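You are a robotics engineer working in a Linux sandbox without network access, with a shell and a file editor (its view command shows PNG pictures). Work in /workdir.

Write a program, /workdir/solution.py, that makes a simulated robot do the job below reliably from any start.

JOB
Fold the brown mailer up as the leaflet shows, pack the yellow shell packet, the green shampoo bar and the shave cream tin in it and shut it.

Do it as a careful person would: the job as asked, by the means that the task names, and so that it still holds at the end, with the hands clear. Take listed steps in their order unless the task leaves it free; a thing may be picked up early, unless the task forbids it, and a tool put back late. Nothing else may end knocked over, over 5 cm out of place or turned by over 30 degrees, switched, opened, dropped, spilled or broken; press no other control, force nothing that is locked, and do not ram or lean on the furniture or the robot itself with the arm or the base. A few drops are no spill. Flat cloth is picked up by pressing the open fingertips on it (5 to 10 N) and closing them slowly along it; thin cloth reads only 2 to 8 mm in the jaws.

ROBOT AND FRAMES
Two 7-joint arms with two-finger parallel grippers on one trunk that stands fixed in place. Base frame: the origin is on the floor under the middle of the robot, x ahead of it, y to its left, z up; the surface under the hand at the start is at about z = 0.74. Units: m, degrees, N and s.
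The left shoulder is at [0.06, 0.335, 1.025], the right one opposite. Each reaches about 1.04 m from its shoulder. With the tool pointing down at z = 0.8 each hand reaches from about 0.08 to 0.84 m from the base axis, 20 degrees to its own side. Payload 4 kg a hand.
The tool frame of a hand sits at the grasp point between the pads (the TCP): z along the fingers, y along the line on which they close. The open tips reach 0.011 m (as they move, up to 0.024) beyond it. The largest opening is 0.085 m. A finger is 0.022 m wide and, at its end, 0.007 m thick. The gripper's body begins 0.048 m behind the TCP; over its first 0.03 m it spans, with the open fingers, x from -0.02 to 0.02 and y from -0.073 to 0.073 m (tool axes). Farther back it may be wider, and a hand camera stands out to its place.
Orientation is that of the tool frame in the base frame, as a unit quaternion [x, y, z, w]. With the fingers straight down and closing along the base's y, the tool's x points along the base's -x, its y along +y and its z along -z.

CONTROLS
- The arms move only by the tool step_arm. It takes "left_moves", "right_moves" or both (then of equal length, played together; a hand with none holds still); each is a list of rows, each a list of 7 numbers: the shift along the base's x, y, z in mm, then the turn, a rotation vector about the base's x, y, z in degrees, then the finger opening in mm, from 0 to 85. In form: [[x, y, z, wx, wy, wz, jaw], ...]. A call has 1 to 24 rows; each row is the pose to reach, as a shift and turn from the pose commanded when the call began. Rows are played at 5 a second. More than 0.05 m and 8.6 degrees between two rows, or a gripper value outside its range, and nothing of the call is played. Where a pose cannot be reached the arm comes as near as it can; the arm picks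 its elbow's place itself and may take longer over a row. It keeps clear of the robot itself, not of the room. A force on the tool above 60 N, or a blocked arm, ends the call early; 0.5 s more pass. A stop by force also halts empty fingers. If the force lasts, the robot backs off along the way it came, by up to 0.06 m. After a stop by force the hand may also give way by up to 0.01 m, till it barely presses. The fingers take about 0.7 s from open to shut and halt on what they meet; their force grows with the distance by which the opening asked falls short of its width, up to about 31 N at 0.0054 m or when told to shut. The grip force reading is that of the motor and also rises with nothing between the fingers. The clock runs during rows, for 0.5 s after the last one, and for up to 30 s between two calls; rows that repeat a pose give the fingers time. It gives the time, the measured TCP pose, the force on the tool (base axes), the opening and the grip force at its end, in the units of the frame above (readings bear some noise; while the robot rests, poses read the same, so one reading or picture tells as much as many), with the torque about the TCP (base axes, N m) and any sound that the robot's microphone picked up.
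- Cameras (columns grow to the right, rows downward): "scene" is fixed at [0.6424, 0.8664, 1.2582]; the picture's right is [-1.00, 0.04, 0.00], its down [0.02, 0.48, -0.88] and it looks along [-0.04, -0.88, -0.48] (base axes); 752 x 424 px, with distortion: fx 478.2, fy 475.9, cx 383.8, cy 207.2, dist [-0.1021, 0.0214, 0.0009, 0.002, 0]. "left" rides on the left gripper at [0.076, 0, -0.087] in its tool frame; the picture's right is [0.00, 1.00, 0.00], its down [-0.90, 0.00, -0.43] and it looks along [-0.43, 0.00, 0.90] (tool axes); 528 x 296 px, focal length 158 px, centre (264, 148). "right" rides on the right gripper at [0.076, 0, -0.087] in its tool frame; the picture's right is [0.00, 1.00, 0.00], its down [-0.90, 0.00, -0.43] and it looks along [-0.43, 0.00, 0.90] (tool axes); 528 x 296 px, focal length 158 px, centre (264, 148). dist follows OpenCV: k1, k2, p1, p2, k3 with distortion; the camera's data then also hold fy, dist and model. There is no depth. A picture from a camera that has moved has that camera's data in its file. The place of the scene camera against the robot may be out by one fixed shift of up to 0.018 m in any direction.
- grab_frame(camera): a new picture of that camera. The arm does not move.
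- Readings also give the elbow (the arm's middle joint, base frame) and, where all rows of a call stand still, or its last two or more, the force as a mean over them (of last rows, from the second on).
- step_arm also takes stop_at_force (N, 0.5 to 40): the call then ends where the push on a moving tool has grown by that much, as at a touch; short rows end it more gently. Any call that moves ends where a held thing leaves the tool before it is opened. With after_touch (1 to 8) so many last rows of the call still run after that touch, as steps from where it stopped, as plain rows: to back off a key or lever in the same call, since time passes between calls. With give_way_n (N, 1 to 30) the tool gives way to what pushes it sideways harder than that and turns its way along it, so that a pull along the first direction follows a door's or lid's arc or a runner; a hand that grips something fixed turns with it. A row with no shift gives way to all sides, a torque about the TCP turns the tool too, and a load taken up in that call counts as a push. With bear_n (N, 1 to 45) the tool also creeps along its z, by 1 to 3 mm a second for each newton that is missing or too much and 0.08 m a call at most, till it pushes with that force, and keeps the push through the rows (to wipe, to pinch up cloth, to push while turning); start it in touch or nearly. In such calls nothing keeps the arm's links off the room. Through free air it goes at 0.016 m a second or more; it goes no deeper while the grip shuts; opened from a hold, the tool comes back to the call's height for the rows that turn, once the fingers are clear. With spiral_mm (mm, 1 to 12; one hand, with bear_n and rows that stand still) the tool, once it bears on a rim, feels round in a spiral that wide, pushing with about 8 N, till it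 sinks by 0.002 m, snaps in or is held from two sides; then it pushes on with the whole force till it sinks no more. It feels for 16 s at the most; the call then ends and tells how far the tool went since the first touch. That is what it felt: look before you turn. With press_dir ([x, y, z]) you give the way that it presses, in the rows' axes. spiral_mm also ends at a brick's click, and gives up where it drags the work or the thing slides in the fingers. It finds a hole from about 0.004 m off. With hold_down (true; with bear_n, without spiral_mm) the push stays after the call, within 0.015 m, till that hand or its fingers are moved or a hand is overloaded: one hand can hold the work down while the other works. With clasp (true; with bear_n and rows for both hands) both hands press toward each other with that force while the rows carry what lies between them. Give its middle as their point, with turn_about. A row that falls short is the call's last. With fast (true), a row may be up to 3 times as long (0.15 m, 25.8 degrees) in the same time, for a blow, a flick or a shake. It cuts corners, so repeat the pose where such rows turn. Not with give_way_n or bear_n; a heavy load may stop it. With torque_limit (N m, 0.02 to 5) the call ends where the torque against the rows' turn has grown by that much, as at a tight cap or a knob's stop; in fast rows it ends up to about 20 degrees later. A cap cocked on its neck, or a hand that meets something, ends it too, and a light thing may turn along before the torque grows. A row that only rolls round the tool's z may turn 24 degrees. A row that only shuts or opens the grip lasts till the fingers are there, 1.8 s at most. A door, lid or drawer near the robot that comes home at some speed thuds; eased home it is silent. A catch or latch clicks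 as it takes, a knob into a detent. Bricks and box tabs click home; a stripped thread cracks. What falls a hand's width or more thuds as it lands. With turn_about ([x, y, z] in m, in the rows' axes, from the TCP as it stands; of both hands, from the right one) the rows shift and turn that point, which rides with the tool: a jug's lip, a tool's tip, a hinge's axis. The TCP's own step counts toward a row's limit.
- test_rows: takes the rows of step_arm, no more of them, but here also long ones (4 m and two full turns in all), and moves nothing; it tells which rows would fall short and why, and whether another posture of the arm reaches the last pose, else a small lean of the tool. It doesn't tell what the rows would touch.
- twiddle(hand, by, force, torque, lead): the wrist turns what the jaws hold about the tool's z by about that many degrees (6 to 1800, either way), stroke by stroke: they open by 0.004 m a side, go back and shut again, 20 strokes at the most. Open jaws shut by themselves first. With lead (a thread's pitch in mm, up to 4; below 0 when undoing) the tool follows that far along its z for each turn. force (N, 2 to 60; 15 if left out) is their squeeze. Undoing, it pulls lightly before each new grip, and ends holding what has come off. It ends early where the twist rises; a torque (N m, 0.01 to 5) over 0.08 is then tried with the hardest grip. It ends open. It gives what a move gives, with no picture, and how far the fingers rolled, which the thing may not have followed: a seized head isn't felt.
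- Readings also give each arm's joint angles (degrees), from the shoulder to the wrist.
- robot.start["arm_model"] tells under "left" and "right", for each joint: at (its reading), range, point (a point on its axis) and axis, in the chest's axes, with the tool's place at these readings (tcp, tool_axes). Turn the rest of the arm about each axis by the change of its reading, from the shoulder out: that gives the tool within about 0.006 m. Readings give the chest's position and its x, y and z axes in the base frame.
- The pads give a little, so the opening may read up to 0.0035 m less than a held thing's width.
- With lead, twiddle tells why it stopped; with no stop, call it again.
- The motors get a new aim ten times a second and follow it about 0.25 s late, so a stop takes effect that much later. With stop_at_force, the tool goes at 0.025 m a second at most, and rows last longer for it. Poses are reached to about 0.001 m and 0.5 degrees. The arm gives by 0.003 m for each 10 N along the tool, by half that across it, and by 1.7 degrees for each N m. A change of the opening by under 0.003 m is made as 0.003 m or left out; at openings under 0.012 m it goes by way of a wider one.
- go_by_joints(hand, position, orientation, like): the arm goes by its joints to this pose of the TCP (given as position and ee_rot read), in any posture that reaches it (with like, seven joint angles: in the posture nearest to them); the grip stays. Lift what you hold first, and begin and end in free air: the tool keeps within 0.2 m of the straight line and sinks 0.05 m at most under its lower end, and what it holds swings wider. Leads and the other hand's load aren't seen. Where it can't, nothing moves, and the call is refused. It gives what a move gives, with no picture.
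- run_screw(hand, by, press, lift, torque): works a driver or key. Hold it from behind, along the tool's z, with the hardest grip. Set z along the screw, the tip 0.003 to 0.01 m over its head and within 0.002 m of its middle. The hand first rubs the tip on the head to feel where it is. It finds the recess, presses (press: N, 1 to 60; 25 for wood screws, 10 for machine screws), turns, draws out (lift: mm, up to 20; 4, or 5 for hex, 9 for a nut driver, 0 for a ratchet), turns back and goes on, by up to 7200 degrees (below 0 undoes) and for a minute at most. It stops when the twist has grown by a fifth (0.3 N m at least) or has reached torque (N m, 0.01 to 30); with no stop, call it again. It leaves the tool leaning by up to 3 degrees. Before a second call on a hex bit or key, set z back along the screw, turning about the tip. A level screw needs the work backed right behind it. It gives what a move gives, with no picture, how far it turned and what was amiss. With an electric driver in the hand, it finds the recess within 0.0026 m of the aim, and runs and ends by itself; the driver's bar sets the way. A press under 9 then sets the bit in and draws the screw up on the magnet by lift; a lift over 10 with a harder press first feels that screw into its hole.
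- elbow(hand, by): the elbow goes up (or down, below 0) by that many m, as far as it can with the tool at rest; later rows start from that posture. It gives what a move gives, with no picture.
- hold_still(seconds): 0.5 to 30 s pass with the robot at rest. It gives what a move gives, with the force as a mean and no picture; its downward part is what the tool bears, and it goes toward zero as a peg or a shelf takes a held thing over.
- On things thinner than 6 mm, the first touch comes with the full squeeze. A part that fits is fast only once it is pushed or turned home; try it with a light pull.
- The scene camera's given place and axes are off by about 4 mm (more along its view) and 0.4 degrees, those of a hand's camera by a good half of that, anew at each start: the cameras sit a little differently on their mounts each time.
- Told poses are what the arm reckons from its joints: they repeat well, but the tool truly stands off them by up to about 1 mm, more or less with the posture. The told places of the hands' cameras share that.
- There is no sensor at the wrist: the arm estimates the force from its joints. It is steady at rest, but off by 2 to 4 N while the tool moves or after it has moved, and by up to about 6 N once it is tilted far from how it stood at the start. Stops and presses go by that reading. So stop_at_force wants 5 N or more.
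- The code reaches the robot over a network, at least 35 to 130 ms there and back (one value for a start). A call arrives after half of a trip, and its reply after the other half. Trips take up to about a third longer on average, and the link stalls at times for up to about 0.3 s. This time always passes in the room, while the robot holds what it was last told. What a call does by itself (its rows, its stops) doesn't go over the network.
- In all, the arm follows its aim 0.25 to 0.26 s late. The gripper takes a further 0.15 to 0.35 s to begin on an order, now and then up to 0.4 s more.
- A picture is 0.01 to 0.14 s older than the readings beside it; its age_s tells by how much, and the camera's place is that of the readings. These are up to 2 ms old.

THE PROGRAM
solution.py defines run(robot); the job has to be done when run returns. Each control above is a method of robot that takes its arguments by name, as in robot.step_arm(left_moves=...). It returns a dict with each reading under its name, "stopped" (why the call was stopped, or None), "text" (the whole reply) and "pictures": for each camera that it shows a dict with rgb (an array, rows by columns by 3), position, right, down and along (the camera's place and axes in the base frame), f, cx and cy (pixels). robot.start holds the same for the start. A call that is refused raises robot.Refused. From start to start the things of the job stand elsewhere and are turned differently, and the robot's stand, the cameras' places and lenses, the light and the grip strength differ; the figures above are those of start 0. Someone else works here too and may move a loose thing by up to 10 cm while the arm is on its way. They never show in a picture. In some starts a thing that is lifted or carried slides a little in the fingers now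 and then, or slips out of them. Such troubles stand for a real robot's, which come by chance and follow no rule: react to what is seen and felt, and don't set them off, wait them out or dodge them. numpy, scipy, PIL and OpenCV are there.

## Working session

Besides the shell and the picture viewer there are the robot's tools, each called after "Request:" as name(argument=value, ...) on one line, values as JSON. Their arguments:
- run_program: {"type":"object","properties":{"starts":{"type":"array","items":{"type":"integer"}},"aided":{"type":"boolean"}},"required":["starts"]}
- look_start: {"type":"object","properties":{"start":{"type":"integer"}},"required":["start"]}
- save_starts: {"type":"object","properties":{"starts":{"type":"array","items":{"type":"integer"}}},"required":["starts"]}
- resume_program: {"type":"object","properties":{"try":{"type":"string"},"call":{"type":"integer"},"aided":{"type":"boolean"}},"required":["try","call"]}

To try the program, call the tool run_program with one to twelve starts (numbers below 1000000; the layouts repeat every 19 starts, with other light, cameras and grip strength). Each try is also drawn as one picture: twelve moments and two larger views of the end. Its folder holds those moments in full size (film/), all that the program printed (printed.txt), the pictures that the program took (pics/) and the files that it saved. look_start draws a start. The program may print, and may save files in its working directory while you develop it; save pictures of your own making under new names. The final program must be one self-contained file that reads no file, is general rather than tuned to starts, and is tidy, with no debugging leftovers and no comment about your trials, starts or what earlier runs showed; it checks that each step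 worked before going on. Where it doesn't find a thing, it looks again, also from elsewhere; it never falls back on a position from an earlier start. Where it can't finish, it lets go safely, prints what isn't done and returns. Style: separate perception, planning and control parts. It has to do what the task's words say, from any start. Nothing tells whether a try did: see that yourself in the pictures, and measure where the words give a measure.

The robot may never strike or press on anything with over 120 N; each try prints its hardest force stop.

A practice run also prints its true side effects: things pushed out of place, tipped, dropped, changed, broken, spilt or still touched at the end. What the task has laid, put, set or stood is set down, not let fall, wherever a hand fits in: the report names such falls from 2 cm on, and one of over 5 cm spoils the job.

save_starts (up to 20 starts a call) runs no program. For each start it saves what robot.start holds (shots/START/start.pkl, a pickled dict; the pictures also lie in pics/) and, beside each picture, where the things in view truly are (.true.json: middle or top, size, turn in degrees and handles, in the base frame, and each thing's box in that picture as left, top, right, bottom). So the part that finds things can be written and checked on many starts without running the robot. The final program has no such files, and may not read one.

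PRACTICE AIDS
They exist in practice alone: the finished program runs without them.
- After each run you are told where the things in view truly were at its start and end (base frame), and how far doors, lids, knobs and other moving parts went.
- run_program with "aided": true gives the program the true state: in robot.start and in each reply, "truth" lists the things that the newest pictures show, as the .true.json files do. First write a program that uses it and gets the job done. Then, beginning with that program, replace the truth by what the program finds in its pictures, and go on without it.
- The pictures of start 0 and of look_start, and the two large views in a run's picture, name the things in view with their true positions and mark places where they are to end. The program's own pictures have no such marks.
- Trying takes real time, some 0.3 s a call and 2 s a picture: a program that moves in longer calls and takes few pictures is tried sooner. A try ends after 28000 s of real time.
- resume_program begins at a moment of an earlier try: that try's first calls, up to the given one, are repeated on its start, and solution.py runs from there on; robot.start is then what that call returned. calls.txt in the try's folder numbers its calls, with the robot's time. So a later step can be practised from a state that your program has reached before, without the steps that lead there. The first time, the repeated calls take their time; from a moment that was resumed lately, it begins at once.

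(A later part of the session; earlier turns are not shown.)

Request:
resume_program(try="033_start12", call=138, aided=true)

```text
start 12: the program ran to its end; ended at 333 s after 14 calls; force stops 0; side effects: none; picture: runs/034_start12/film.png
truly, at the start (base frame, m): brown mailer middle [0.478, 0.144, 0.741], turned -90.0 degrees; yellow shell packet middle [0.511, -0.252, 0.756], turned 84.0 degrees; brown mailer inside top [0.482, 0.144, 0.743], turned -90.0 degrees; green shampoo bar middle [0.591, -0.26, 0.756], turned 84.0 degrees; shave cream tin middle [0.67, -0.268, 0.756], turned 84.0 degrees; brown goods board middle [0.591, -0.26, 0.744], turned 84.0 degrees; brown mailer front wall middle [0.384, 0.145, 0.741], turned to 0.0 degrees (shut 90.0, open 0.0); brown mailer right front ear middle [0.384, 0.024, 0.741], turned to -0.0 degrees (shut 90.0, open 0.0); brown mailer right outer wall middle [0.477, 0.01, 0.741], turned to -0.0 degrees (shut 90.0, open 0.0); brown mailer back wall middle [0.573, 0.144, 0.741], turned to -0.0 degrees (shut 90.0, open 0.0); brown mailer right inner wall middle [0.477, -0.067, 0.741], turned to 0.0 degrees (shut 90.0, open 0.0); brown mailer left front ear middle [0.386, 0.266, 0.741], turned to -0.0 degrees (shut 90.0, open 0.0); brown mailer left outer wall middle [0.479, 0.278, 0.741], turned to -0.0 degrees (shut 90.0, open 0.0); brown mailer right wall top middle [0.477, -0.028, 0.741], turned to 0.0 degrees (shut 90.0, open 0.0); brown mailer right back ear middle [0.571, 0.023, 0.741], turned to 0.0 degrees (shut 90.0, open 0.0); brown mailer left back ear middle [0.572, 0.265, 0.741], turned to 0.0 degrees (shut 90.0, open 0.0)
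truly, at the end (base frame, m): brown mailer middle [0.472, 0.142, 0.741], turned -92.0 degrees; yellow shell packet middle [0.511, -0.252, 0.756], turned 84.0 degrees; brown mailer inside top [0.476, 0.142, 0.743], turned -92.0 degrees; green shampoo bar middle [0.591, -0.26, 0.756], turned 84.0 degrees; shave cream tin middle [0.67, -0.268, 0.756], turned 84.0 degrees; brown mailer left inner wall middle [0.475, 0.249, 0.812], turned to 58.3 degrees (shut 90.0, open 0.0); brown mailer left wall top middle [0.476, 0.284, 0.8], turned to 55.8 degrees (shut 90.0, open 0.0); brown mailer left lid wing middle [0.545, 0.253, 0.869], turned to 0.0 degrees (shut 90.0, open 0.0); brown mailer left front ear middle [0.441, 0.24, 0.776], turned to 85.3 degrees (shut 90.0, open 0.0); brown mailer right lid wing middle [0.538, 0.026, 0.869], turned to 0.0 degrees (shut 90.0, open 0.0); brown mailer left outer wall middle [0.475, 0.263, 0.769], turned to 50.6 degrees (shut 90.0, open 0.0); brown mailer right wall top middle [0.469, 0.047, 0.812], turned to 93.1 degrees (shut 90.0, open 0.0); brown mailer left back ear middle [0.508, 0.238, 0.777], turned to 85.2 degrees (shut 90.0, open 0.0); brown mailer right front ear middle [0.435, 0.048, 0.776], turned to 89.5 degrees (shut 90.0, open 0.0); brown mailer right outer wall middle [0.469, 0.043, 0.777], turned to 89.6 degrees (shut 90.0, open 0.0); brown mailer right inner wall middle [0.469, 0.05, 0.777], turned to 86.4 degrees (shut 90.0, open 0.0)
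truly, parts that move: brown mailer front wall turns from 90 (shut) to 0 (open) degrees: 0 at the start, 0 to 88.2 on the way, 88.2 at the end; brown mailer right front ear turns from 90 (shut) to 0 (open) degrees: -0 at the start, -0 to 89.5 on the way, 89.5 at the end; brown mailer right outer wall turns from 90 (shut) to 0 (open) degrees: -0 at the start, -0 to 90.4 on the way, 89.6 at the end; brown mailer back wall turns from 90 (shut) to 0 (open) degrees: -0 at the start, -0 to 88.1 on the way, 88.1 at the end; brown mailer right inner wall turns from 90 (shut) to 0 (open) degrees: 0 at the start, 0 to 101.7 on the way, 86.4 at the end; brown mailer left front ear turns from 90 (shut) to 0 (open) degrees: -0 at the start, -0 to 90 on the way, 85.3 at the end; brown mailer left outer wall turns from 90 (shut) to 0 (open) degrees: -0 at the start, -0 to 90.3 on the way, 50.6 at the end; brown mailer right wall top turns from 90 (shut) to 0 (open) degrees: 0 at the start, 0 to 93.5 on the way, 93.1 at the end
   lost 6
#2 317s l: tip[-88.6 -8.6 20.6] F[6. -0.3 -2.2] w26 box[0. 0.] -91.0/0 LI72 LO89 LFE90 LT92 RI86 RO90 LBE90 RBE90 RT93 F88 B88
#3 319s l: tip[-93.4 -8.1 27.3] F[7. 0.4 -3.6] w22 box[-2. -0.] -91.0/0 LI85 LO89 LFE90 LT83 RI86 RO90 LBE90 RBE90 RT93 F88 B88
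#4 320s l: tip[-100.3 -8. 32.6] F[8.9 1.3 -2.9] w20 box[-4. -0.1] -92.0/0 LI100 LT73 LO90 LFE90 RI86 RO90 LBE90 RBE90 RT93 F88 B88
#5 322s l: tip[-99.2 -6.5 21.8] F[8.2 0. 10.6] w20 box[-4. -0.1] -92.0/0 LO90 LI101 LFE90 LT73 RI86 RO90 LBE90 RBE90 RT93 F88 B88
#6 324s l: tip[-94. -20.2 99.7] F[-0.8 -0. 0.6] w23 box[-4. -0.1] -92.0/0 RI86 RO90 LT72 RBE90 RT93 F88 B88 LFE90 LI101 LO90 LBE90
#7 325s l: tip[-93.7 -3.1 85.4] F[0. -0.8 2.] w0 box[-4. -0.1] -92.0/0 LT72 RI86 RO90 RBE90 RT93 LI101 LO90 F88 LFE90 B88 LBE90
#8 328s l: tip[-93.9 -3.1 75.3] F[-0.3 -4.4 22.8] w0 box[-4. -0.1] -92.0/0 LI59 RI86 LT56 RO90 RBE90 RT93 LFE88 LO70 F88 LBE88 B88
#9 329s l: tip[-92.5 -15.8 98.6] F[-0.1 0.9 0.4] w0 box[-4. -0.1] -92.0/0 RI86 RO90 LI58 RBE90 RT93 F88 B88 LT56 LFE85 LO51 LBE85
   lost 1
#11 333s l: tip[-150.7 -40.4 150.4] F[-1.3 1. 0.3] w85 r: tip[199.4 -39.4 149.7] F[-0.5 -0.9 -1.5] w85 box[-1. -2.] -92.0/0 LI58 LT56 LFE85 LO51 RT93 LBE85 RO90 RI86 RBE90 LID-7
```

```bash
cd /workdir; ls; wc -l dev/*; cat dev/base.py
```

```text
dev
pics
runs
shots
solution.py
start0
tmp
  195 dev/base.py
   25 dev/geo.py
   52 dev/kin.py
    2 dev/last.sh
   47 dev/lib.py
    2 dev/mk.sh
   55 dev/mock.py
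   15 dev/mont.py
   98 dev/shape.py
    2 dev/show.sh
  113 dev/st1.py
   14 dev/topview.py
  620 total
import numpy as np, time, re
from scipy.spatial.transform import Rotation as Rot, Slerp
np.set_printoptions(precision=1,suppress=True,linewidth=200)
def unit(v): v=np.asarray(v,float); return v/np.linalg.norm(v)
def tipz(jaw):
    y=37.0-(85.4-jaw)/2
    return np.sqrt(57.5**2-y*y)-44.0+11.0
def ori(z,x):
    z=unit(z); x=np.asarray(x,float); x=unit(x-z*(x@z)); return np.c_[x,np.cross(z,x),z]
def rot(ax,deg): return Rot.from_rotvec(unit(ax)*deg,degrees=True).as_matrix()
X,Y,Z=np.eye(3)
def hand(cam,lean=0,toward=0):
    """cam: azimuth of tool x; the wrist leans by lean degrees toward the azimuth toward"""
    c=np.radians(cam); t=np.radians(toward)
    return rot([-np.sin(t),np.cos(t),0],lean)@ori([0,0,-1],[np.cos(c),np.sin(c),0])
SHORT={'back wall':'B','front wall':'F','left outer wall':'LO','right outer wall':'RO','left wall top':'LT','right wall top':'RT','left inner wall':'LI','right inner wall':'RI','left back ear':'LBE','right back ear':'RBE','left front ear':'LFE','right front ear':'RFE','lid':'LID','left lid wing':'LW','right lid wing':'RW','tuck flap':'T'}
CEN={'F':((0,-94.5),''),'B':((0,94.5),''),'LID':((0,187.3),'B'),'LO':((-133.8,0),''),'RO':((133.8,0),''),'LT':((-172.7,0),'LO'),'RT':((172.7,0),'RO')}
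MOCK=False
MODEL={"left": {"at": [6.68, 20.22, -30.06, 85.37, 10.25, 77.19, 142.59], "range": [[-175.0, 175.0], [-126.0, 126.0], [-175.0, 175.0], [2.0, 145.0], [-175.0, 175.0], [-117.0, 117.0], [-175.0, 175.0]], "point": [[0.06, 0.33, -0.1284], [0.0606, 0.3353, 0.0], [0.1336, 0.3332, 0.1974], [0.2022, 0.3196, 0.3959], [0.3598, 0.1909, 0.3507], [0.4417, 0.1279, 0.3271], [0.4415, 0.1279, 0.1597]], "axis": [[0.0, 0.0, -1.0], [0.1163, 0.9932, 0.0], [0.3433, -0.0402, 0.9384], [0.5675, 0.805, -0.1731], [0.7737, -0.5932, -0.2224], [0.6085, 0.7935, 0.0003], [-0.0003, 0.0007, -1.0]], "tcp": [0.4415, 0.128, 0.0176], "tool_axes": [[-1.0, 0.0013, 0.0003], [0.0013, 1.0, 0.0007], [-0.0003, 0.0007, -1.0]]}, "right": {"at": [-27.8, 43.1, -62.64, 80.03, 38.11, 79.45, 144.96], "range": [[-175.0, 175.0], [-126.0, 126.0], [-175.0, 175.0], [2.0, 145.0], [-175.0, 175.0], [-117.0, 117.0], [-175.0, 175.0]], "point": [[0.06, -0.33, -0.1284], [0.0575, -0.3348, 0.0], [0.1817, -0.4074, 0.1536], [0.3065, -0.47, 0.3111], [0.472, -0.3478, 0.2768], [0.5572, -0.2879, 0.2575], [0.5571, -0.2877, 0.09]], "axis": [[0.0, 0.0, 1.0], [0.4664, 0.8846, 0.0], [-0.6044, 0.3187, -0.7302], [-0.3593, 0.709, 0.6068], [-0.805, -0.5644, 0.1829], [-0.5741, 0.8188, 0.0], [-0.0001, -0.0001, 1.0]], "tcp": [0.5571, -0.2877, -0.052], "tool_axes": [[-1.0, 0.0, -0.0001], [0.0, 1.0, 0.0001], [0.0001, 0.0001, -1.0]]}}
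class Arm:
    def __init__(s,m,chest=(0,0,1.0249)):
        s.at=np.array(m['at']); s.rng=np.array(m['range']); s.P=(np.array(m['point'])+chest)*1000
        s.A=np.array(m['axis']); s.A/=np.linalg.norm(s.A,axis=1)[:,None]
        s.t=(np.array(m['tcp'])+chest)*1000; s.R=Rot.from_matrix(np.array(m['tool_axes']).T).as_matrix()
    def fk(s,q):
        R=np.eye(3); t=np.zeros(3); P=[];A=[]
        for i in range(7):
            P.append(R@s.P[i]+t); A.append(R@s.A[i])
            a=s.A[i]; th=np.radians(q[i]-s.at[i]); K=np.array([[0,-a[2],a[1]],[a[2],0,-a[0]],[-a[1],a[0],0]])
            r=np.eye(3)+np.sin(th)*K+(1-np.cos(th))*K@K
            t=t+R@(s.P[i]-r@s.P[i]); R=R@r
        return R@s.t+t,R@s.R,np.array(P),np.array(A)
    def ik(s,q,p,R,n=30,pull=0.0):
        q=np.array(q,float); lo=s.rng[:,0]+2; hi=s.rng[:,1]-2
        for it in range(n):
            t,M,P,A=s.fk(q)
            e=np.r_[(p-t)/300,Rot.from_matrix(R@M.T).as_rotvec()]
            if np.linalg.norm(e)<3e-4 and it>2: break
            J=np.vstack([np.cross(A,t-P).T/300,A.T]); w=np.ones(7)
            for k in range(3):
                Jw=J*w; Ji=Jw.T@np.linalg.inv(Jw@Jw.T+1e-4*np.eye(6)); dq=Ji@e
                if it<3:
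                    g=np.clip((lo+25-q)/25,0,1)-np.clip((q-hi+25)/25,0,1)
                    dq=dq+(np.diag(w)-Ji@Jw)@g*0.03
                dq=np.degrees(dq); bad=((q+dq<lo)|(q+dq>hi))&(w>0)&((q<=lo+.01)|(q>=hi-.01))
                if not bad.any(): break
                w[bad]=0
            q=np.clip(q+dq*min(1,12/max(1e-9,abs(dq).max())),lo,hi)
        t,M,P,A=s.fk(q)
        return q,np.linalg.norm(p-t),Rot.from_matrix(R@M.T).magnitude()*57.3
    def raised(s,q):
        p,R=s.fk(q)[:2]
        for i in range(60):
            t,M,P,A=s.fk(q); J=np.vstack([np.cross(A,t-P).T/300,A.T]); n=np.linalg.svd(J)[2][-1]
            g=sum(n[j]*np.cross(A[j],P[3]-P[j])[2] for j in range(3))
            if abs(g)<6: break
            q=s.ik(q+n*np.sign(g)*min(4,abs(g)/10),p,R)[0]
        return q
class Dev:
    strict=True; Q=True; E=False
    def __init__(s,robot):
        s.robot=robot; s.r=robot.start; s.n=0; s.ang={}; s.exp={}
        s.jaw={h:(0 if s.r[h+'_gripper_width']<0.004 else s.r[h+'_gripper_width']*1000) for h in ('left','right')}
        for h in s.jaw: s.jaw[h]=min(85,s.jaw[h])
        s.cmd={h:s.meas(h) for h in ('left','right')}
        s.arm={h:Arm(MODEL[h]) for h in ('left','right')}
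        s.o=np.zeros(3); s.R=np.eye(3); s.truth(); s.rebox()
    def truth(s):
        t=s.r.get('truth')
        if not t: return
        if isinstance(t,dict): t=t['things']
        s.things={x['name']:x for x in t}; s.fresh={}
        for x in t:
            if 'now' in x: s.fresh[SHORT[x['name'][13:]]]=x['now']
        s.ang.update(s.fresh)
    def rebox(s):
        m=getattr(s,'things',{}).get('brown mailer')
        if m: s.setbox(*s.fit())
    def fit(s):
        m=s.things['brown mailer']; A=[[0,0]]; B=[m['centre'][:2]]
        for k,x in s.things.items():
            c=SHORT.get(k[13:])
            if c in CEN and all(abs(s.ang.get(p,0))<1.5 for p in CEN[c][1].split()+[c]): A.append(CEN[c][0]); B.append(x['centre'][:2])
        A=np.array(A,float); B=np.array(B)*1000
        if len(A)<3: return B[0,0],B[0,1],m['yaw']
        a=(A-A.mean(0))@[1,1j]; b=(B-B.mean(0))@[1,1j]; y=np.angle((b*a.conj()).sum()); o=B.mean(0)@[1,1j]-(A.mean(0)@[1,1j])*np.exp(1j*y)
        return o.real,o.imag,np.degrees(y)
    def setbox(s,x,y,yaw): s.o=np.array([x,y,740.]); s.R=rot(Z,yaw)
    def meas(s,h): return np.array(s.r[h+'_position'])*1000,Rot.from_quat(s.r[h+'_ee_rot']).as_matrix()
    def sync(s,h): s.cmd[h]=s.meas(h)
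    def tip(s,h):
        p,R=s.meas(h); return s.R.T@(p+R[:,2]*tipz(s.jaw[h])-s.o)
    def force(s,h): return s.R.T@np.array(s.r[h+'_wrist_force'])
    def call(s,name,**k):
        s.r2=getattr(s.robot,name)(**k); s.n+=1
        if 'left_position' in s.r2: s.r=s.r2
        return s.r2
    def move(s,left=None,right=None,v=40,w=8,log=True,**opt):
        """waypoints: (tip point in box frame, tool axes in box frame, jaw[, offset of the point in tool axes from the tip middle])"""
        if 'press_dir' in opt: opt['press_dir']=[float(x) for x in s.R@unit(opt['press_dir'])]
        W={h:x for h,x in (('left',left),('right',right)) if x is not None}
        W={h:([x] if isinstance(x,tuple) else list(x)) for h,x in W.items()}
        n=max(len(x) for x in W.values())
        for x in W.values(): x+= [x[-1]]*(n-len(x))
        last={h:(*s.cmd[h],s.jaw[h]) for h in W}; rows={h:[] for h in W}; exps=[]
        for i in range(n):
            tg={}
            for h in W:
                q,R,j=W[h][i][:3]; off=np.array(W[h][i][3] if len(W[h][i])>3 else [0,0,0.])
                R=s.R@R; p=s.o+s.R@np.asarray(q,float)-R@(off+Z*tipz(j)); tg[h]=(p,R,j)
            k=1
            for h in W:
                k=max(k,np.linalg.norm(tg[h][0]-last[h][0])/v,Rot.from_matrix(tg[h][1]@last[h][1].T).magnitude()*57.3/w)
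            k=max(1,int(np.ceil(k-1e-6)))
            e0=dict(s.exp)
            for h in W:
                if len(W[h][i])>4: s.exp.update(W[h][i][4])
            exps+=[(e0,dict(s.exp),t) for t in np.arange(1,k+1)/k]
            for h in W:
                dv=Rot.from_matrix(tg[h][1]@last[h][1].T).as_rotvec()
                for a in np.arange(1,k+1)/k:
                    rows[h].append((last[h][0]+a*(tg[h][0]-last[h][0]),Rot.from_rotvec(dv*a).as_matrix()@last[h][1],last[h][2]+a*(tg[h][2]-last[h][2])))
            last=tg
        N=len(rows[h]); a=0; raised=-1
        while a<N:
            k={}; n=min(24,N-a); out=[]
            for h in W:
                q=s.r[h+'_joint angles']; sg=1 if h=='left' else -1
                for i in range(n):
                    q=s.arm[h].ik(q,*rows[h][a+i][:2])[0]; P=s.arm[h].fk(q)[2]
                    inward=-sg*unit(np.cross(Z,P[5]-P[1]))@(P[3]-P[1])
                    if (sg*P[3,1]-max(335,sg*P[5,1])>(50 if sg<0 else 150) or (inward>170 and abs(P[3,1])<200)) and not opt and np.linalg.norm(s.arm[h].fk(s.arm[h].raised(q))[2][3]-P[3])>60: out.append((i,h)); break
            if out:
                i,h=min(out)
                if i==0 and raised<a: s.call('elbow',hand=h,by=0.4); s.log([h],'elbow'); raised=a; continue
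                n=max(i,1)
            for h in W:
                p0,R0=s.cmd[h]
                k[h+'_moves']=[[*map(float,p-p0),*map(float,Rot.from_matrix(R@R0.T).as_rotvec(degrees=True)),float(np.clip(j,0,85))] for p,R,j in rows[h][a:a+n]]
            if MOCK: s.robot.box=(s.o,s.R); s.robot.exp=[(dict(e0),dict(e1),t) for e0,e1,t in exps[a:a+n]]
            r=s.call('step_arm',**k,**opt)
            odd=[l for l in r['text'].split('\n') if not l.startswith(('time_s','left_','right_','chest','left joints','right joints'))]
            short='out of reach' in r['text']; lost=r['stopped'] and 'left the tool' in r['stopped']
            if lost: n=max(0,int(re.search(r'row (\d+)',r['text']).group(1))-2)
            for h in W:
                if n: p,R,j=rows[h][a+n-1]; s.jaw[h]=j; s.cmd[h]=(p,R)
                if r['stopped'] or short or 'bear_n' in opt or 'give_way_n' in opt:
                    p,R=s.meas(h); f=R.T@np.array(r[h+'_wrist_force'])
                    s.cmd[h]=(p-R@(f*[.15,.15,.3]),R) if 'bear_n' in opt else (p,R)
            odd=[l for l in odd if 'changed by as much' not in l and 'hardest press' not in l and 'left the tool' not in l]
            if odd: print('   !',' | '.join(odd)[:200])
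            if short and s.strict: s.log(); raise RuntimeError('short')
            a+=n
            if lost:
                print('   lost',a)
                gap=max(max(np.linalg.norm(rows[h][a][0]-s.cmd[h][0])/45,Rot.from_matrix(rows[h][a][1]@s.cmd[h][1].T).magnitude()*57.3/8) for h in W)
                if gap>1:
                    for h in W: rows[h].insert(a,((rows[h][a][0]+s.cmd[h][0])/2,Rot.from_matrix([rows[h][a][1],s.cmd[h][1]]).mean().as_matrix(),rows[h][a][2]))
                    exps.insert(a,exps[a]); N+=1
            elif r['stopped'] or short: break
        if log: s.log(list(W))
        return r
    def log(s,hs=('left','right'),tag=''):
        s.truth()
        if MOCK:
            if MOCK>1: print(f'#{s.n}',*[f"{h[0]} {s.tip(h)} q"+','.join(f'{x:.0f}' for x in s.r[h+'_joint angles']) for h in hs])
            return
        out=f'#{s.n} {s.r["time_s"]:.0f}s {tag}'
        for h in hs: out+=f" {h[0]}: tip{s.tip(h)} F{s.force(h)} w{s.r[h+'_gripper_width']*1000:.0f}"+(' q'+','.join(f'{x:.0f}' for x in s.r[h+'_joint angles']) if Dev.Q else '')
        if Dev.E:
            for h in hs:
                p,R=s.meas(h); out+=f" err{s.R.T@(p-s.cmd[h][0])}{s.R.T@Rot.from_matrix(R@s.cmd[h][1].T).as_rotvec(degrees=True)}"
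        m=getattr(s,'things',{}).get('brown mailer')
        if m:
            f=s.fit(); out+=f" box{(s.R.T@(np.array([*f[:2],0])-s.o))[:2]} {f[2]:.1f}/{m['tilt']} "+' '.join(f'{k}{v:.0f}' for k,v in s.fresh.items() if abs(v)>=1)
        print(re.sub(' +',' ',out).replace('[ ','[').replace(' ]',']'))
    def need(s,**k):
        for n,(a,b) in k.items():
            if not MOCK and not a<=s.ang.get(n,a)<=b: raise RuntimeError(f'{n}={s.ang[n]}')
    def pic(s,c='scene'):
        r=s.call('grab_frame',camera=c); return r['pictures'][c]
    def wait(s,t,log=True):
        s.call('hold_still',seconds=t)
        if log: s.log([],f'wait{t}')
    def pose(s,h):
        p,R=s.cmd[h]; return s.R.T@(p+R[:,2]*tipz(s.jaw[h])-s.o),s.R.T@R,s.jaw[h]
    def rel(s,h,*ds,**k):
        q,R,j=s.pose(h); return s.move(**{h:[(q+np.array(x),R,j) for x in ds]},**k)
    def press(s,h,n):
        f0=s.force(h); s.rel(h,[0,0,-30],stop_at_force=6,log=False); s.rel(h,*[[0,0,0]]*3,bear_n=n,hold_down=True,press_dir=[0,0,-1])
        f=(s.force(h)-f0)*[.6,.8,0]; s.rel(h,f/2,f,f,f,bear_n=n,hold_down=True,press_dir=[0,0,-1])
    def joints(s,h,q,R,like):
        R=s.R@R; p=s.o+s.R@np.asarray(q,float)-R@(Z*tipz(s.jaw[h]))
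        s.call('go_by_joints',hand=h,position=[float(x) for x in p/1000],orientation=[float(x) for x in Rot.from_matrix(R).as_quat()],like=like)
        s.cmd[h]=(p,R); s.log([h])
```

```bash
cd /workdir; cat dev/lib.py; cat dev/st1.py; cat /tmp/run.txt; cat dev/mk.sh dev/show.sh dev/last.sh
```

```text
def dirv(az): return np.array([np.cos(np.radians(az)),np.sin(np.radians(az)),0])
def lowest(R,jaw,off):
    """height of the lowest fingertip corner relative to the point off"""
    c=np.array([[x,y,0] for x in(-11,11) for y in(-jaw/2-7,jaw/2+7)])
    return ((c-off)@R.T)[:,2].min()
def pry(d,h,E,az,side,r,w,touch=None,overlap=7,z0=0.8,rho=12,lean=35,adv=0,log=True):
    """E: edge point for the lifting finger; az: outward normal; side: direction (vector) toward the other finger; r: radius to hinge"""
    n=dirv(az); R0=hand(az+180); side=np.array(side,float); E=np.array([*E,0.]); s=-np.sign(R0[:,1]@side)
    def R(psi,ro,al):
        return rot(np.cross(Z,n),al)@rot(np.cross(Z,side),ro)@rot(np.cross(side,n),psi)@R0
    o1=np.array([11,s*(w/2+3.5),0]); span=w+7
    psi=np.degrees(2.6/span)
    def back(z): return r-np.sqrt(r*r-z*z)
    d.move(**{h:[(E+n*6+Z*25,R(psi,0,0),w,o1),(E+n*6+Z*5,R(psi,0,0),w,o1),(E+n*6+Z*5,R(psi,0,0),w,o1)]},log=False); d.sync(h)
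    d.move(**{h:[(E+n*4+Z*z0,R(psi,0,0),w,o1),(E+n*(1 if touch else -overlap)+Z*z0,R(psi,0,0),w,o1)]},v=4,log=log and not touch)
    if touch:
        d.move(**{h:[(E-n*9+Z*z0,R(psi,0,0),w,o1)]},v=0.5,stop_at_force=touch,log=log)
        p,Rm=d.cmd[h]; q=d.R.T@(p+Rm@(o1+Z*tipz(w))-d.o); overlap=(E-q)@n+1.5
        print('overlap',overlap)
    W=[]
    for t in np.linspace(0,1,7):
        M=R(psi,rho*t,5*t*t); z=z0-lowest(M,w,o1); W.append((E-n*(overlap+adv*t+back(z))+Z*z,M,w,o1))
    d.move(**{h:W},v=3,w=1.5,log=log)
    M=R(0,rho,5); o2=np.array([11,-s*(w/2+3.5),-span*np.tan(np.radians(rho))]); P=W[-1][0]+M@(o2-o1)
    W=[(W[-1][0],M,w,o1),(P-n*adv/4,R(-psi,rho,7),w,o2)]
    d.move(**{h:W},w=2,log=log)
    W=[]; zl=P[2]
    for t in np.linspace(0,1,7)[1:]:
        M=R(-psi*1.5,rho*(1-t),7+(lean-7)*t); z=max(zl,z0+.5-lowest(M,w,o2))
        W.append((E+side*span-n*(overlap*(1-t/2)+adv*1.25+back(z))+Z*z,M,w,o2))
    d.move(**{h:W},w=4,log=log)
    return W[-1]

O=np.zeros(3)
def reach(R,jaw,n,finger=0):
    """how far the finger ends stand out from the tip's middle against the direction n"""
    c=np.array([[x,sg*(jaw/2+y),z] for x in(-11,11) for sg in((finger,) if finger else(-1,1)) for y,z in((0,0),(7,0),(14.5,-6.5))])
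    return (-(c@R.T)@n).max()
def on(P,n,R,jaw=0,exp={},gap=0):
    """fingertips against the outer face of a panel whose mid-plane passes P"""
    return (np.array(P)+n*(1.5+gap+reach(R,jaw,n)),R,jaw,O,exp)
def cs(a): return np.cos(np.radians(a)),np.sin(np.radians(a))
def wall(sy,a,r,x):
    c,s=cs(a); return np.array([x,sy*(59+r*c),1.5+r*s]),np.array([0,sy*s,-c])
def aim(cam,u):
    """fingers pointing against u, camera as near as possible to the azimuth cam"""
    u=unit(u); return hand(cam,np.degrees(np.arccos(u[2])),np.degrees(np.arctan2(u[1],u[0])))
def start(d):
    d.joints('left',[-100,30,200],hand(90),[0,30,-30,85,20,70,-30])
    d.joints('right',[200,-100,200],hand(90),[0,30,-30,85,20,70,-30])
def front(d):
    d.move(left=([0,25,12],hand(90,20,90),85),right=([40,-150,80],hand(90),30))
    d.press('left',30); d.rebox()
    q,M,w,o=pry(d,'right',(18,-130),270,(1,0,0),71,30)
    W=[(q+[0,3,6],hand(90,38,270),0,[11,0,o[2]-3],{'F':22})]
    for a in (30,40,52):
        P,n=wall(-1,a,71,45); W.append((P+n*1.5,hand(90,38,270),0,[11,0,-13],{'F':a}))
    W+=[on(*wall(-1,a,60,30),hand(90,38-(a-60)/10,270),0,{'F':a}) for a in (60,75,90,105,120,135)]
    d.move(right=W)
    d.move(right=[on(*wall(-1,a,60,30),hand(90,30,270),0,{'F':min(a,148)},gap=min(0,148-a)*0) for a in (140,145,150,154,158)]); d.wait(5); d.log()
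    d.move(right=[on(*wall(-1,a,60,30),hand(90,30,270),0,{'F':max(a,86)}) for a in (140,120,100,75)]+[([40,-110,100],hand(90,20,270),0)])
    d.need(F=(80,95))
def back(d):
    d.rebox()
    d.move(left=[([0,40,40],hand(90,20,90),85),([-110,230,60],hand(0),16)],right=[([40,-110,110],hand(90,20,270),85)]*2,log=False); d.sync('left'); d.sync('right')
    d.move(right=[([0,-40,110],hand(90,20,270),85),([0,0,12],hand(90,20,270),85)])
    d.press('right',35); back2(d)
def back2(d):
    d.rebox()
    q,M,w,o=pry(d,'left',(-83,283),180,(0,-1,0),1e4,20,overlap=4.5,rho=13,adv=4)
    def side(a,lean):
        R=hand(0,lean,180); P,n=wall(1,a,207,-83); c,s=cs(a)
        return (P+n*(1.5+14.5*s+11*abs(c)/np.sin(np.radians(lean))),R,0,[0,0,-22],{'B':a})
    d.need(B=(2,10))
    d.move(left=[side(12,50),side(22,60),side(35,68),side(50,70),side(65,70),side(80,70),side(88,70)],w=5)
    d.move(left=[side(a,70) for a in (75,60,42)])
    d.need(B=(30,60))
    d.move(right=[([0,0,20],hand(90,20,270),85),([20,-40,110],hand(90,20,270),85),([200,-30,110],hand(0,20,0),85),([200,0,12],hand(0,20,0),85)])
    d.sync('right'); d.press('right',30); d.rebox()
    R=aim(0,(-.35,.42,.84))
    W=[side(a,70) for a in (55,70,85,100,118)]+[on(*wall(1,120,200,-55),R,0,{'B':120}),on(*wall(1,120,60,0),R,0,{'B':120})]
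    d.move(left=W)
    d.move(left=[on(*wall(1,a,60,0),R,0,{'B':min(a,148)}) for a in (128,135,140,145,150,154,158,161,164)]); d.wait(6); d.log()
    R2=aim(0,(-.6,.45,.66))
    d.move(left=[on(*wall(1,a,60,x),M,0,{'B':max(a,86)}) for a,x,M in ((140,0,R),(120,0,R),(100,0,R),(70,-10,R),(50,-30,R))]+[([-150,110,50],R2,0)])
    d.need(B=(80,95))
def hold_floor(d,sx):
    h='left' if sx>0 else 'right'; az=90+90*sx; R=hand(az); d.rebox()
    d.move(**{h:[([-sx*200,-20,100],hand(90,15,az),14),([-sx*170,-15,100],R,14),([-sx*48,-15,100],R,14),([-sx*48,-4,60],R,14),([-sx*48,-4,12],R,14)]}); d.sync(h); d.press(h,30)
def ear(d,sx,sy):
    h='right' if sx>0 else 'left'; name='LR'[sx>0]+'FB'[sy>0]+'E'
    def at(f,r=29,gap=0):
        c,s=cs(f); az=sy*12*(1-np.clip(f/130,0,1)); az=az if sx>0 else 180-az
        R=hand(az+180-(25*sx if sy<0 else 0),60 if sy>0 else 55,az); n=np.array([sx*s,sy*c,0])
        return on([sx*(95+r*c),sy*(60-r*s),16],n,R,0,{name:f},gap)
    return at
def ears(d,sx,order):
    h='right' if sx>0 else 'left'
    for sy in order:
        d.rebox(); at=ear(d,sx,sy); name='LR'[sx>0]+'FB'[sy>0]+'E'
        a=at(-35,gap=22); e={name:82}
        d.move(**{h:[(a[0]+[sx*60,0,15],*a[1:]),a]},log=False); d.sync(h)
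        d.move(**{h:[at(f) for f in (-35,-15,0,20,40,60,80,100,120,135,150)]}); d.wait(3)
        W=[at(f) for f in (125,105)]+[(*at(80,gap=6)[:4],e)]; W.append((W[-1][0]+[sx*65,0,15],*W[-1][1:]))
        d.move(**{h:W})
def chain(d,sx):
    h='right' if sx>0 else 'left'; az=90-90*sx; L='LR'[sx>0]; d.rebox()
    q,M,w,o=pry(d,h,(sx*245.5,-11),az,(0,1,0),147,15,overlap=6,rho=17,adv=2,z0=0)
    def outer(a,r): c,s=cs(a); return np.array([sx*(98.3+r*c),0,1.5+r*s]),np.array([sx*s,0,-c])
    R=hand(az+180,45,az); W=[]
    for a,k in((12,12),(20,16),(32,18),(45,20)):
        P,n=outer(a,147); W.append((P+n*1.5,R,0,[11,0,-k],{L+'O':a}))
    d.move(**{h:W},w=5)
    d.move(**{h:[on(*outer(a,r),R,0,{L+'O':a,L+'FE':90,L+'BE':90}) for a,r in((55,120),(65,100),(75,70),(85,60),(92,60))]}); d.wait(2)
def Rr(sx,l,back=18): return rot(X,back)@hand(90,l,90-90*sx)
def rollpt(sx,g,s,lean,jaw=None,y=-8):
    L='LR'[sx>0]; c,sn=cs(g); c1,s1=cs(min(g,90)); R=Rr(sx,lean)
    P=np.array([sx*(98.3-7*s1-s*sn),y,72.4+7*c1+s*c]); n=np.array([sx*c,0,sn]); f=1 if R[0,1]*sx<0 else -1
    tip=P+n*(1.5+reach(R,0,n,f))
    if jaw is None: jaw=(100.8-sx*tip[0])/cs(lean)[0]
    return (tip,R,jaw,[0,f*jaw/2,0],{L+'T':min(g,90),L+'I':max(0,g-90)})
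def roll(d,sx):
    h='right' if sx>0 else 'left'; az=90-90*sx; L='LR'[sx>0]; y=-8
    def outer(a,r): c,s=cs(a); return np.array([sx*(98.3+r*c),y,1.5+r*s]),np.array([sx*s,0,-c])
    d.move(**{h:[on(*outer(90,90),hand(az+180,40,az),0,{L+'O':90}),on(*outer(90,95),Rr(sx,35),0,{L+'O':90})]})
    d.move(**{h:[rollpt(sx,*a) for a in((0,16,35,15),(25,16,35,22),(50,15,30,29),(75,15,25,31),(95,15,20),(110,16,15))]},v=6)
    roll2(d,sx)
def roll2(d,sx):
    h='right' if sx>0 else 'left'; y=-8
    d.move(**{h:[rollpt(sx,*a) for a in((122,22,10),(132,32,5),(142,45,0),(152,54,0))]},v=6)
    roll3(d,sx)
def roll3(d,sx):
    h='right' if sx>0 else 'left'; y=-8; R=Rr(sx,0); f=1 if R[0,1]*sx<0 else -1
    def at(x,z,j): return ([sx*x,y,z],R,j,[0,f*j/2,0])
    d.move(**{h:[at(69,16,33),at(78,21,26)]},v=3)
    d.move(**{h:[at(87,28,21)]},v=3)
    d.move(**{h:[at(95,34,20)]},v=3)
    d.move(**{h:[at(95,16,20)]},v=4)
    d.move(**{h:[at(84,18,24),at(86,50,24),([sx*93,-20,100],R,24)]})
def seat(d,sx):
    h='right' if sx>0 else 'left'
    d.move(**{h:[([sx*93,-15,100],Rr(sx,0),0)]*2+[([sx*93,-3,86],Rr(sx,0),0)]}); d.sync(h)
    d.rel(h,*[[0,0,0]]*12,bear_n=22,press_dir=[0,0,-1])
    d.move(**{h:[([sx*93,-15,100],Rr(sx,0),0)]})
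def swap(d):
    d.move(left=[([-48,-4,60],hand(180),14),([-48,-12,100],hand(180),14),([-220,-25,100],hand(180),14),([-250,-25,80],hand(90),15),([-262,-5,60],hand(0),15)],
           right=[([93,-15,100],Rr(1,0),14)]*2+[([93,-15,100],hand(0),14),([48,-12,100],hand(0),14)])
    d.rebox(); d.sync('left')
    d.move(right=[([48,-4,60],hand(0),14),([48,-4,12],hand(0),14)]); d.sync('right'); d.press('right',30)
def all_ears(d):
    ears(d,-1,(1,-1))
    hold_floor(d,1)
    d.move(right=[([200,0,50],hand(0,20,0),85),([210,-20,90],hand(90,10,0),40),([210,0,60],hand(180,25,0),0),([210,30,50],hand(180,45,0),0)]); d.sync('right')
    ears(d,1,(1,-1))
def crease(d,h,sy,x,R,N=28):
    name='FB'[sy>0]
    d.move(**{h:[on(*wall(sy,a,60,x),R,0,{name:a}) for a in (120,128,135,140,146)]})
    for i in range(3): d.rel(h,*[[0,0,0]]*18,bear_n=N,press_dir=[0,-.36*sy,-.93])
    d.exp[name]=160
    d.move(**{h:[on(*wall(sy,a,60,x),R,0,{name:max(a,90)}) for a in (150,135,120,100,80)]})
def run(robot):
    d=Dev(robot); Dev.Q=False; d.jaw['right']=14
    roll3(d,-1); seat(d,-1)
    d.move(left=[([-150,-40,150],Rr(-1,0),85)],right=[([48,-4,60],hand(0),14),([48,-12,100],hand(0),14),([200,-40,150],hand(0),85)])
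    d.pic('left'); d.pic('right'); d.pic('scene')
#!/bin/sh
cat /workdir/dev/base.py /workdir/dev/lib.py - > /workdir/solution.py
#!/bin/sh
cat $(/workdir/dev/last.sh)/printed.txt | tr -s ' ' | sed -n "${1:-1},${2:-999}p"
#!/bin/bash
ls -d /workdir/runs/* | sort | tail -1
```

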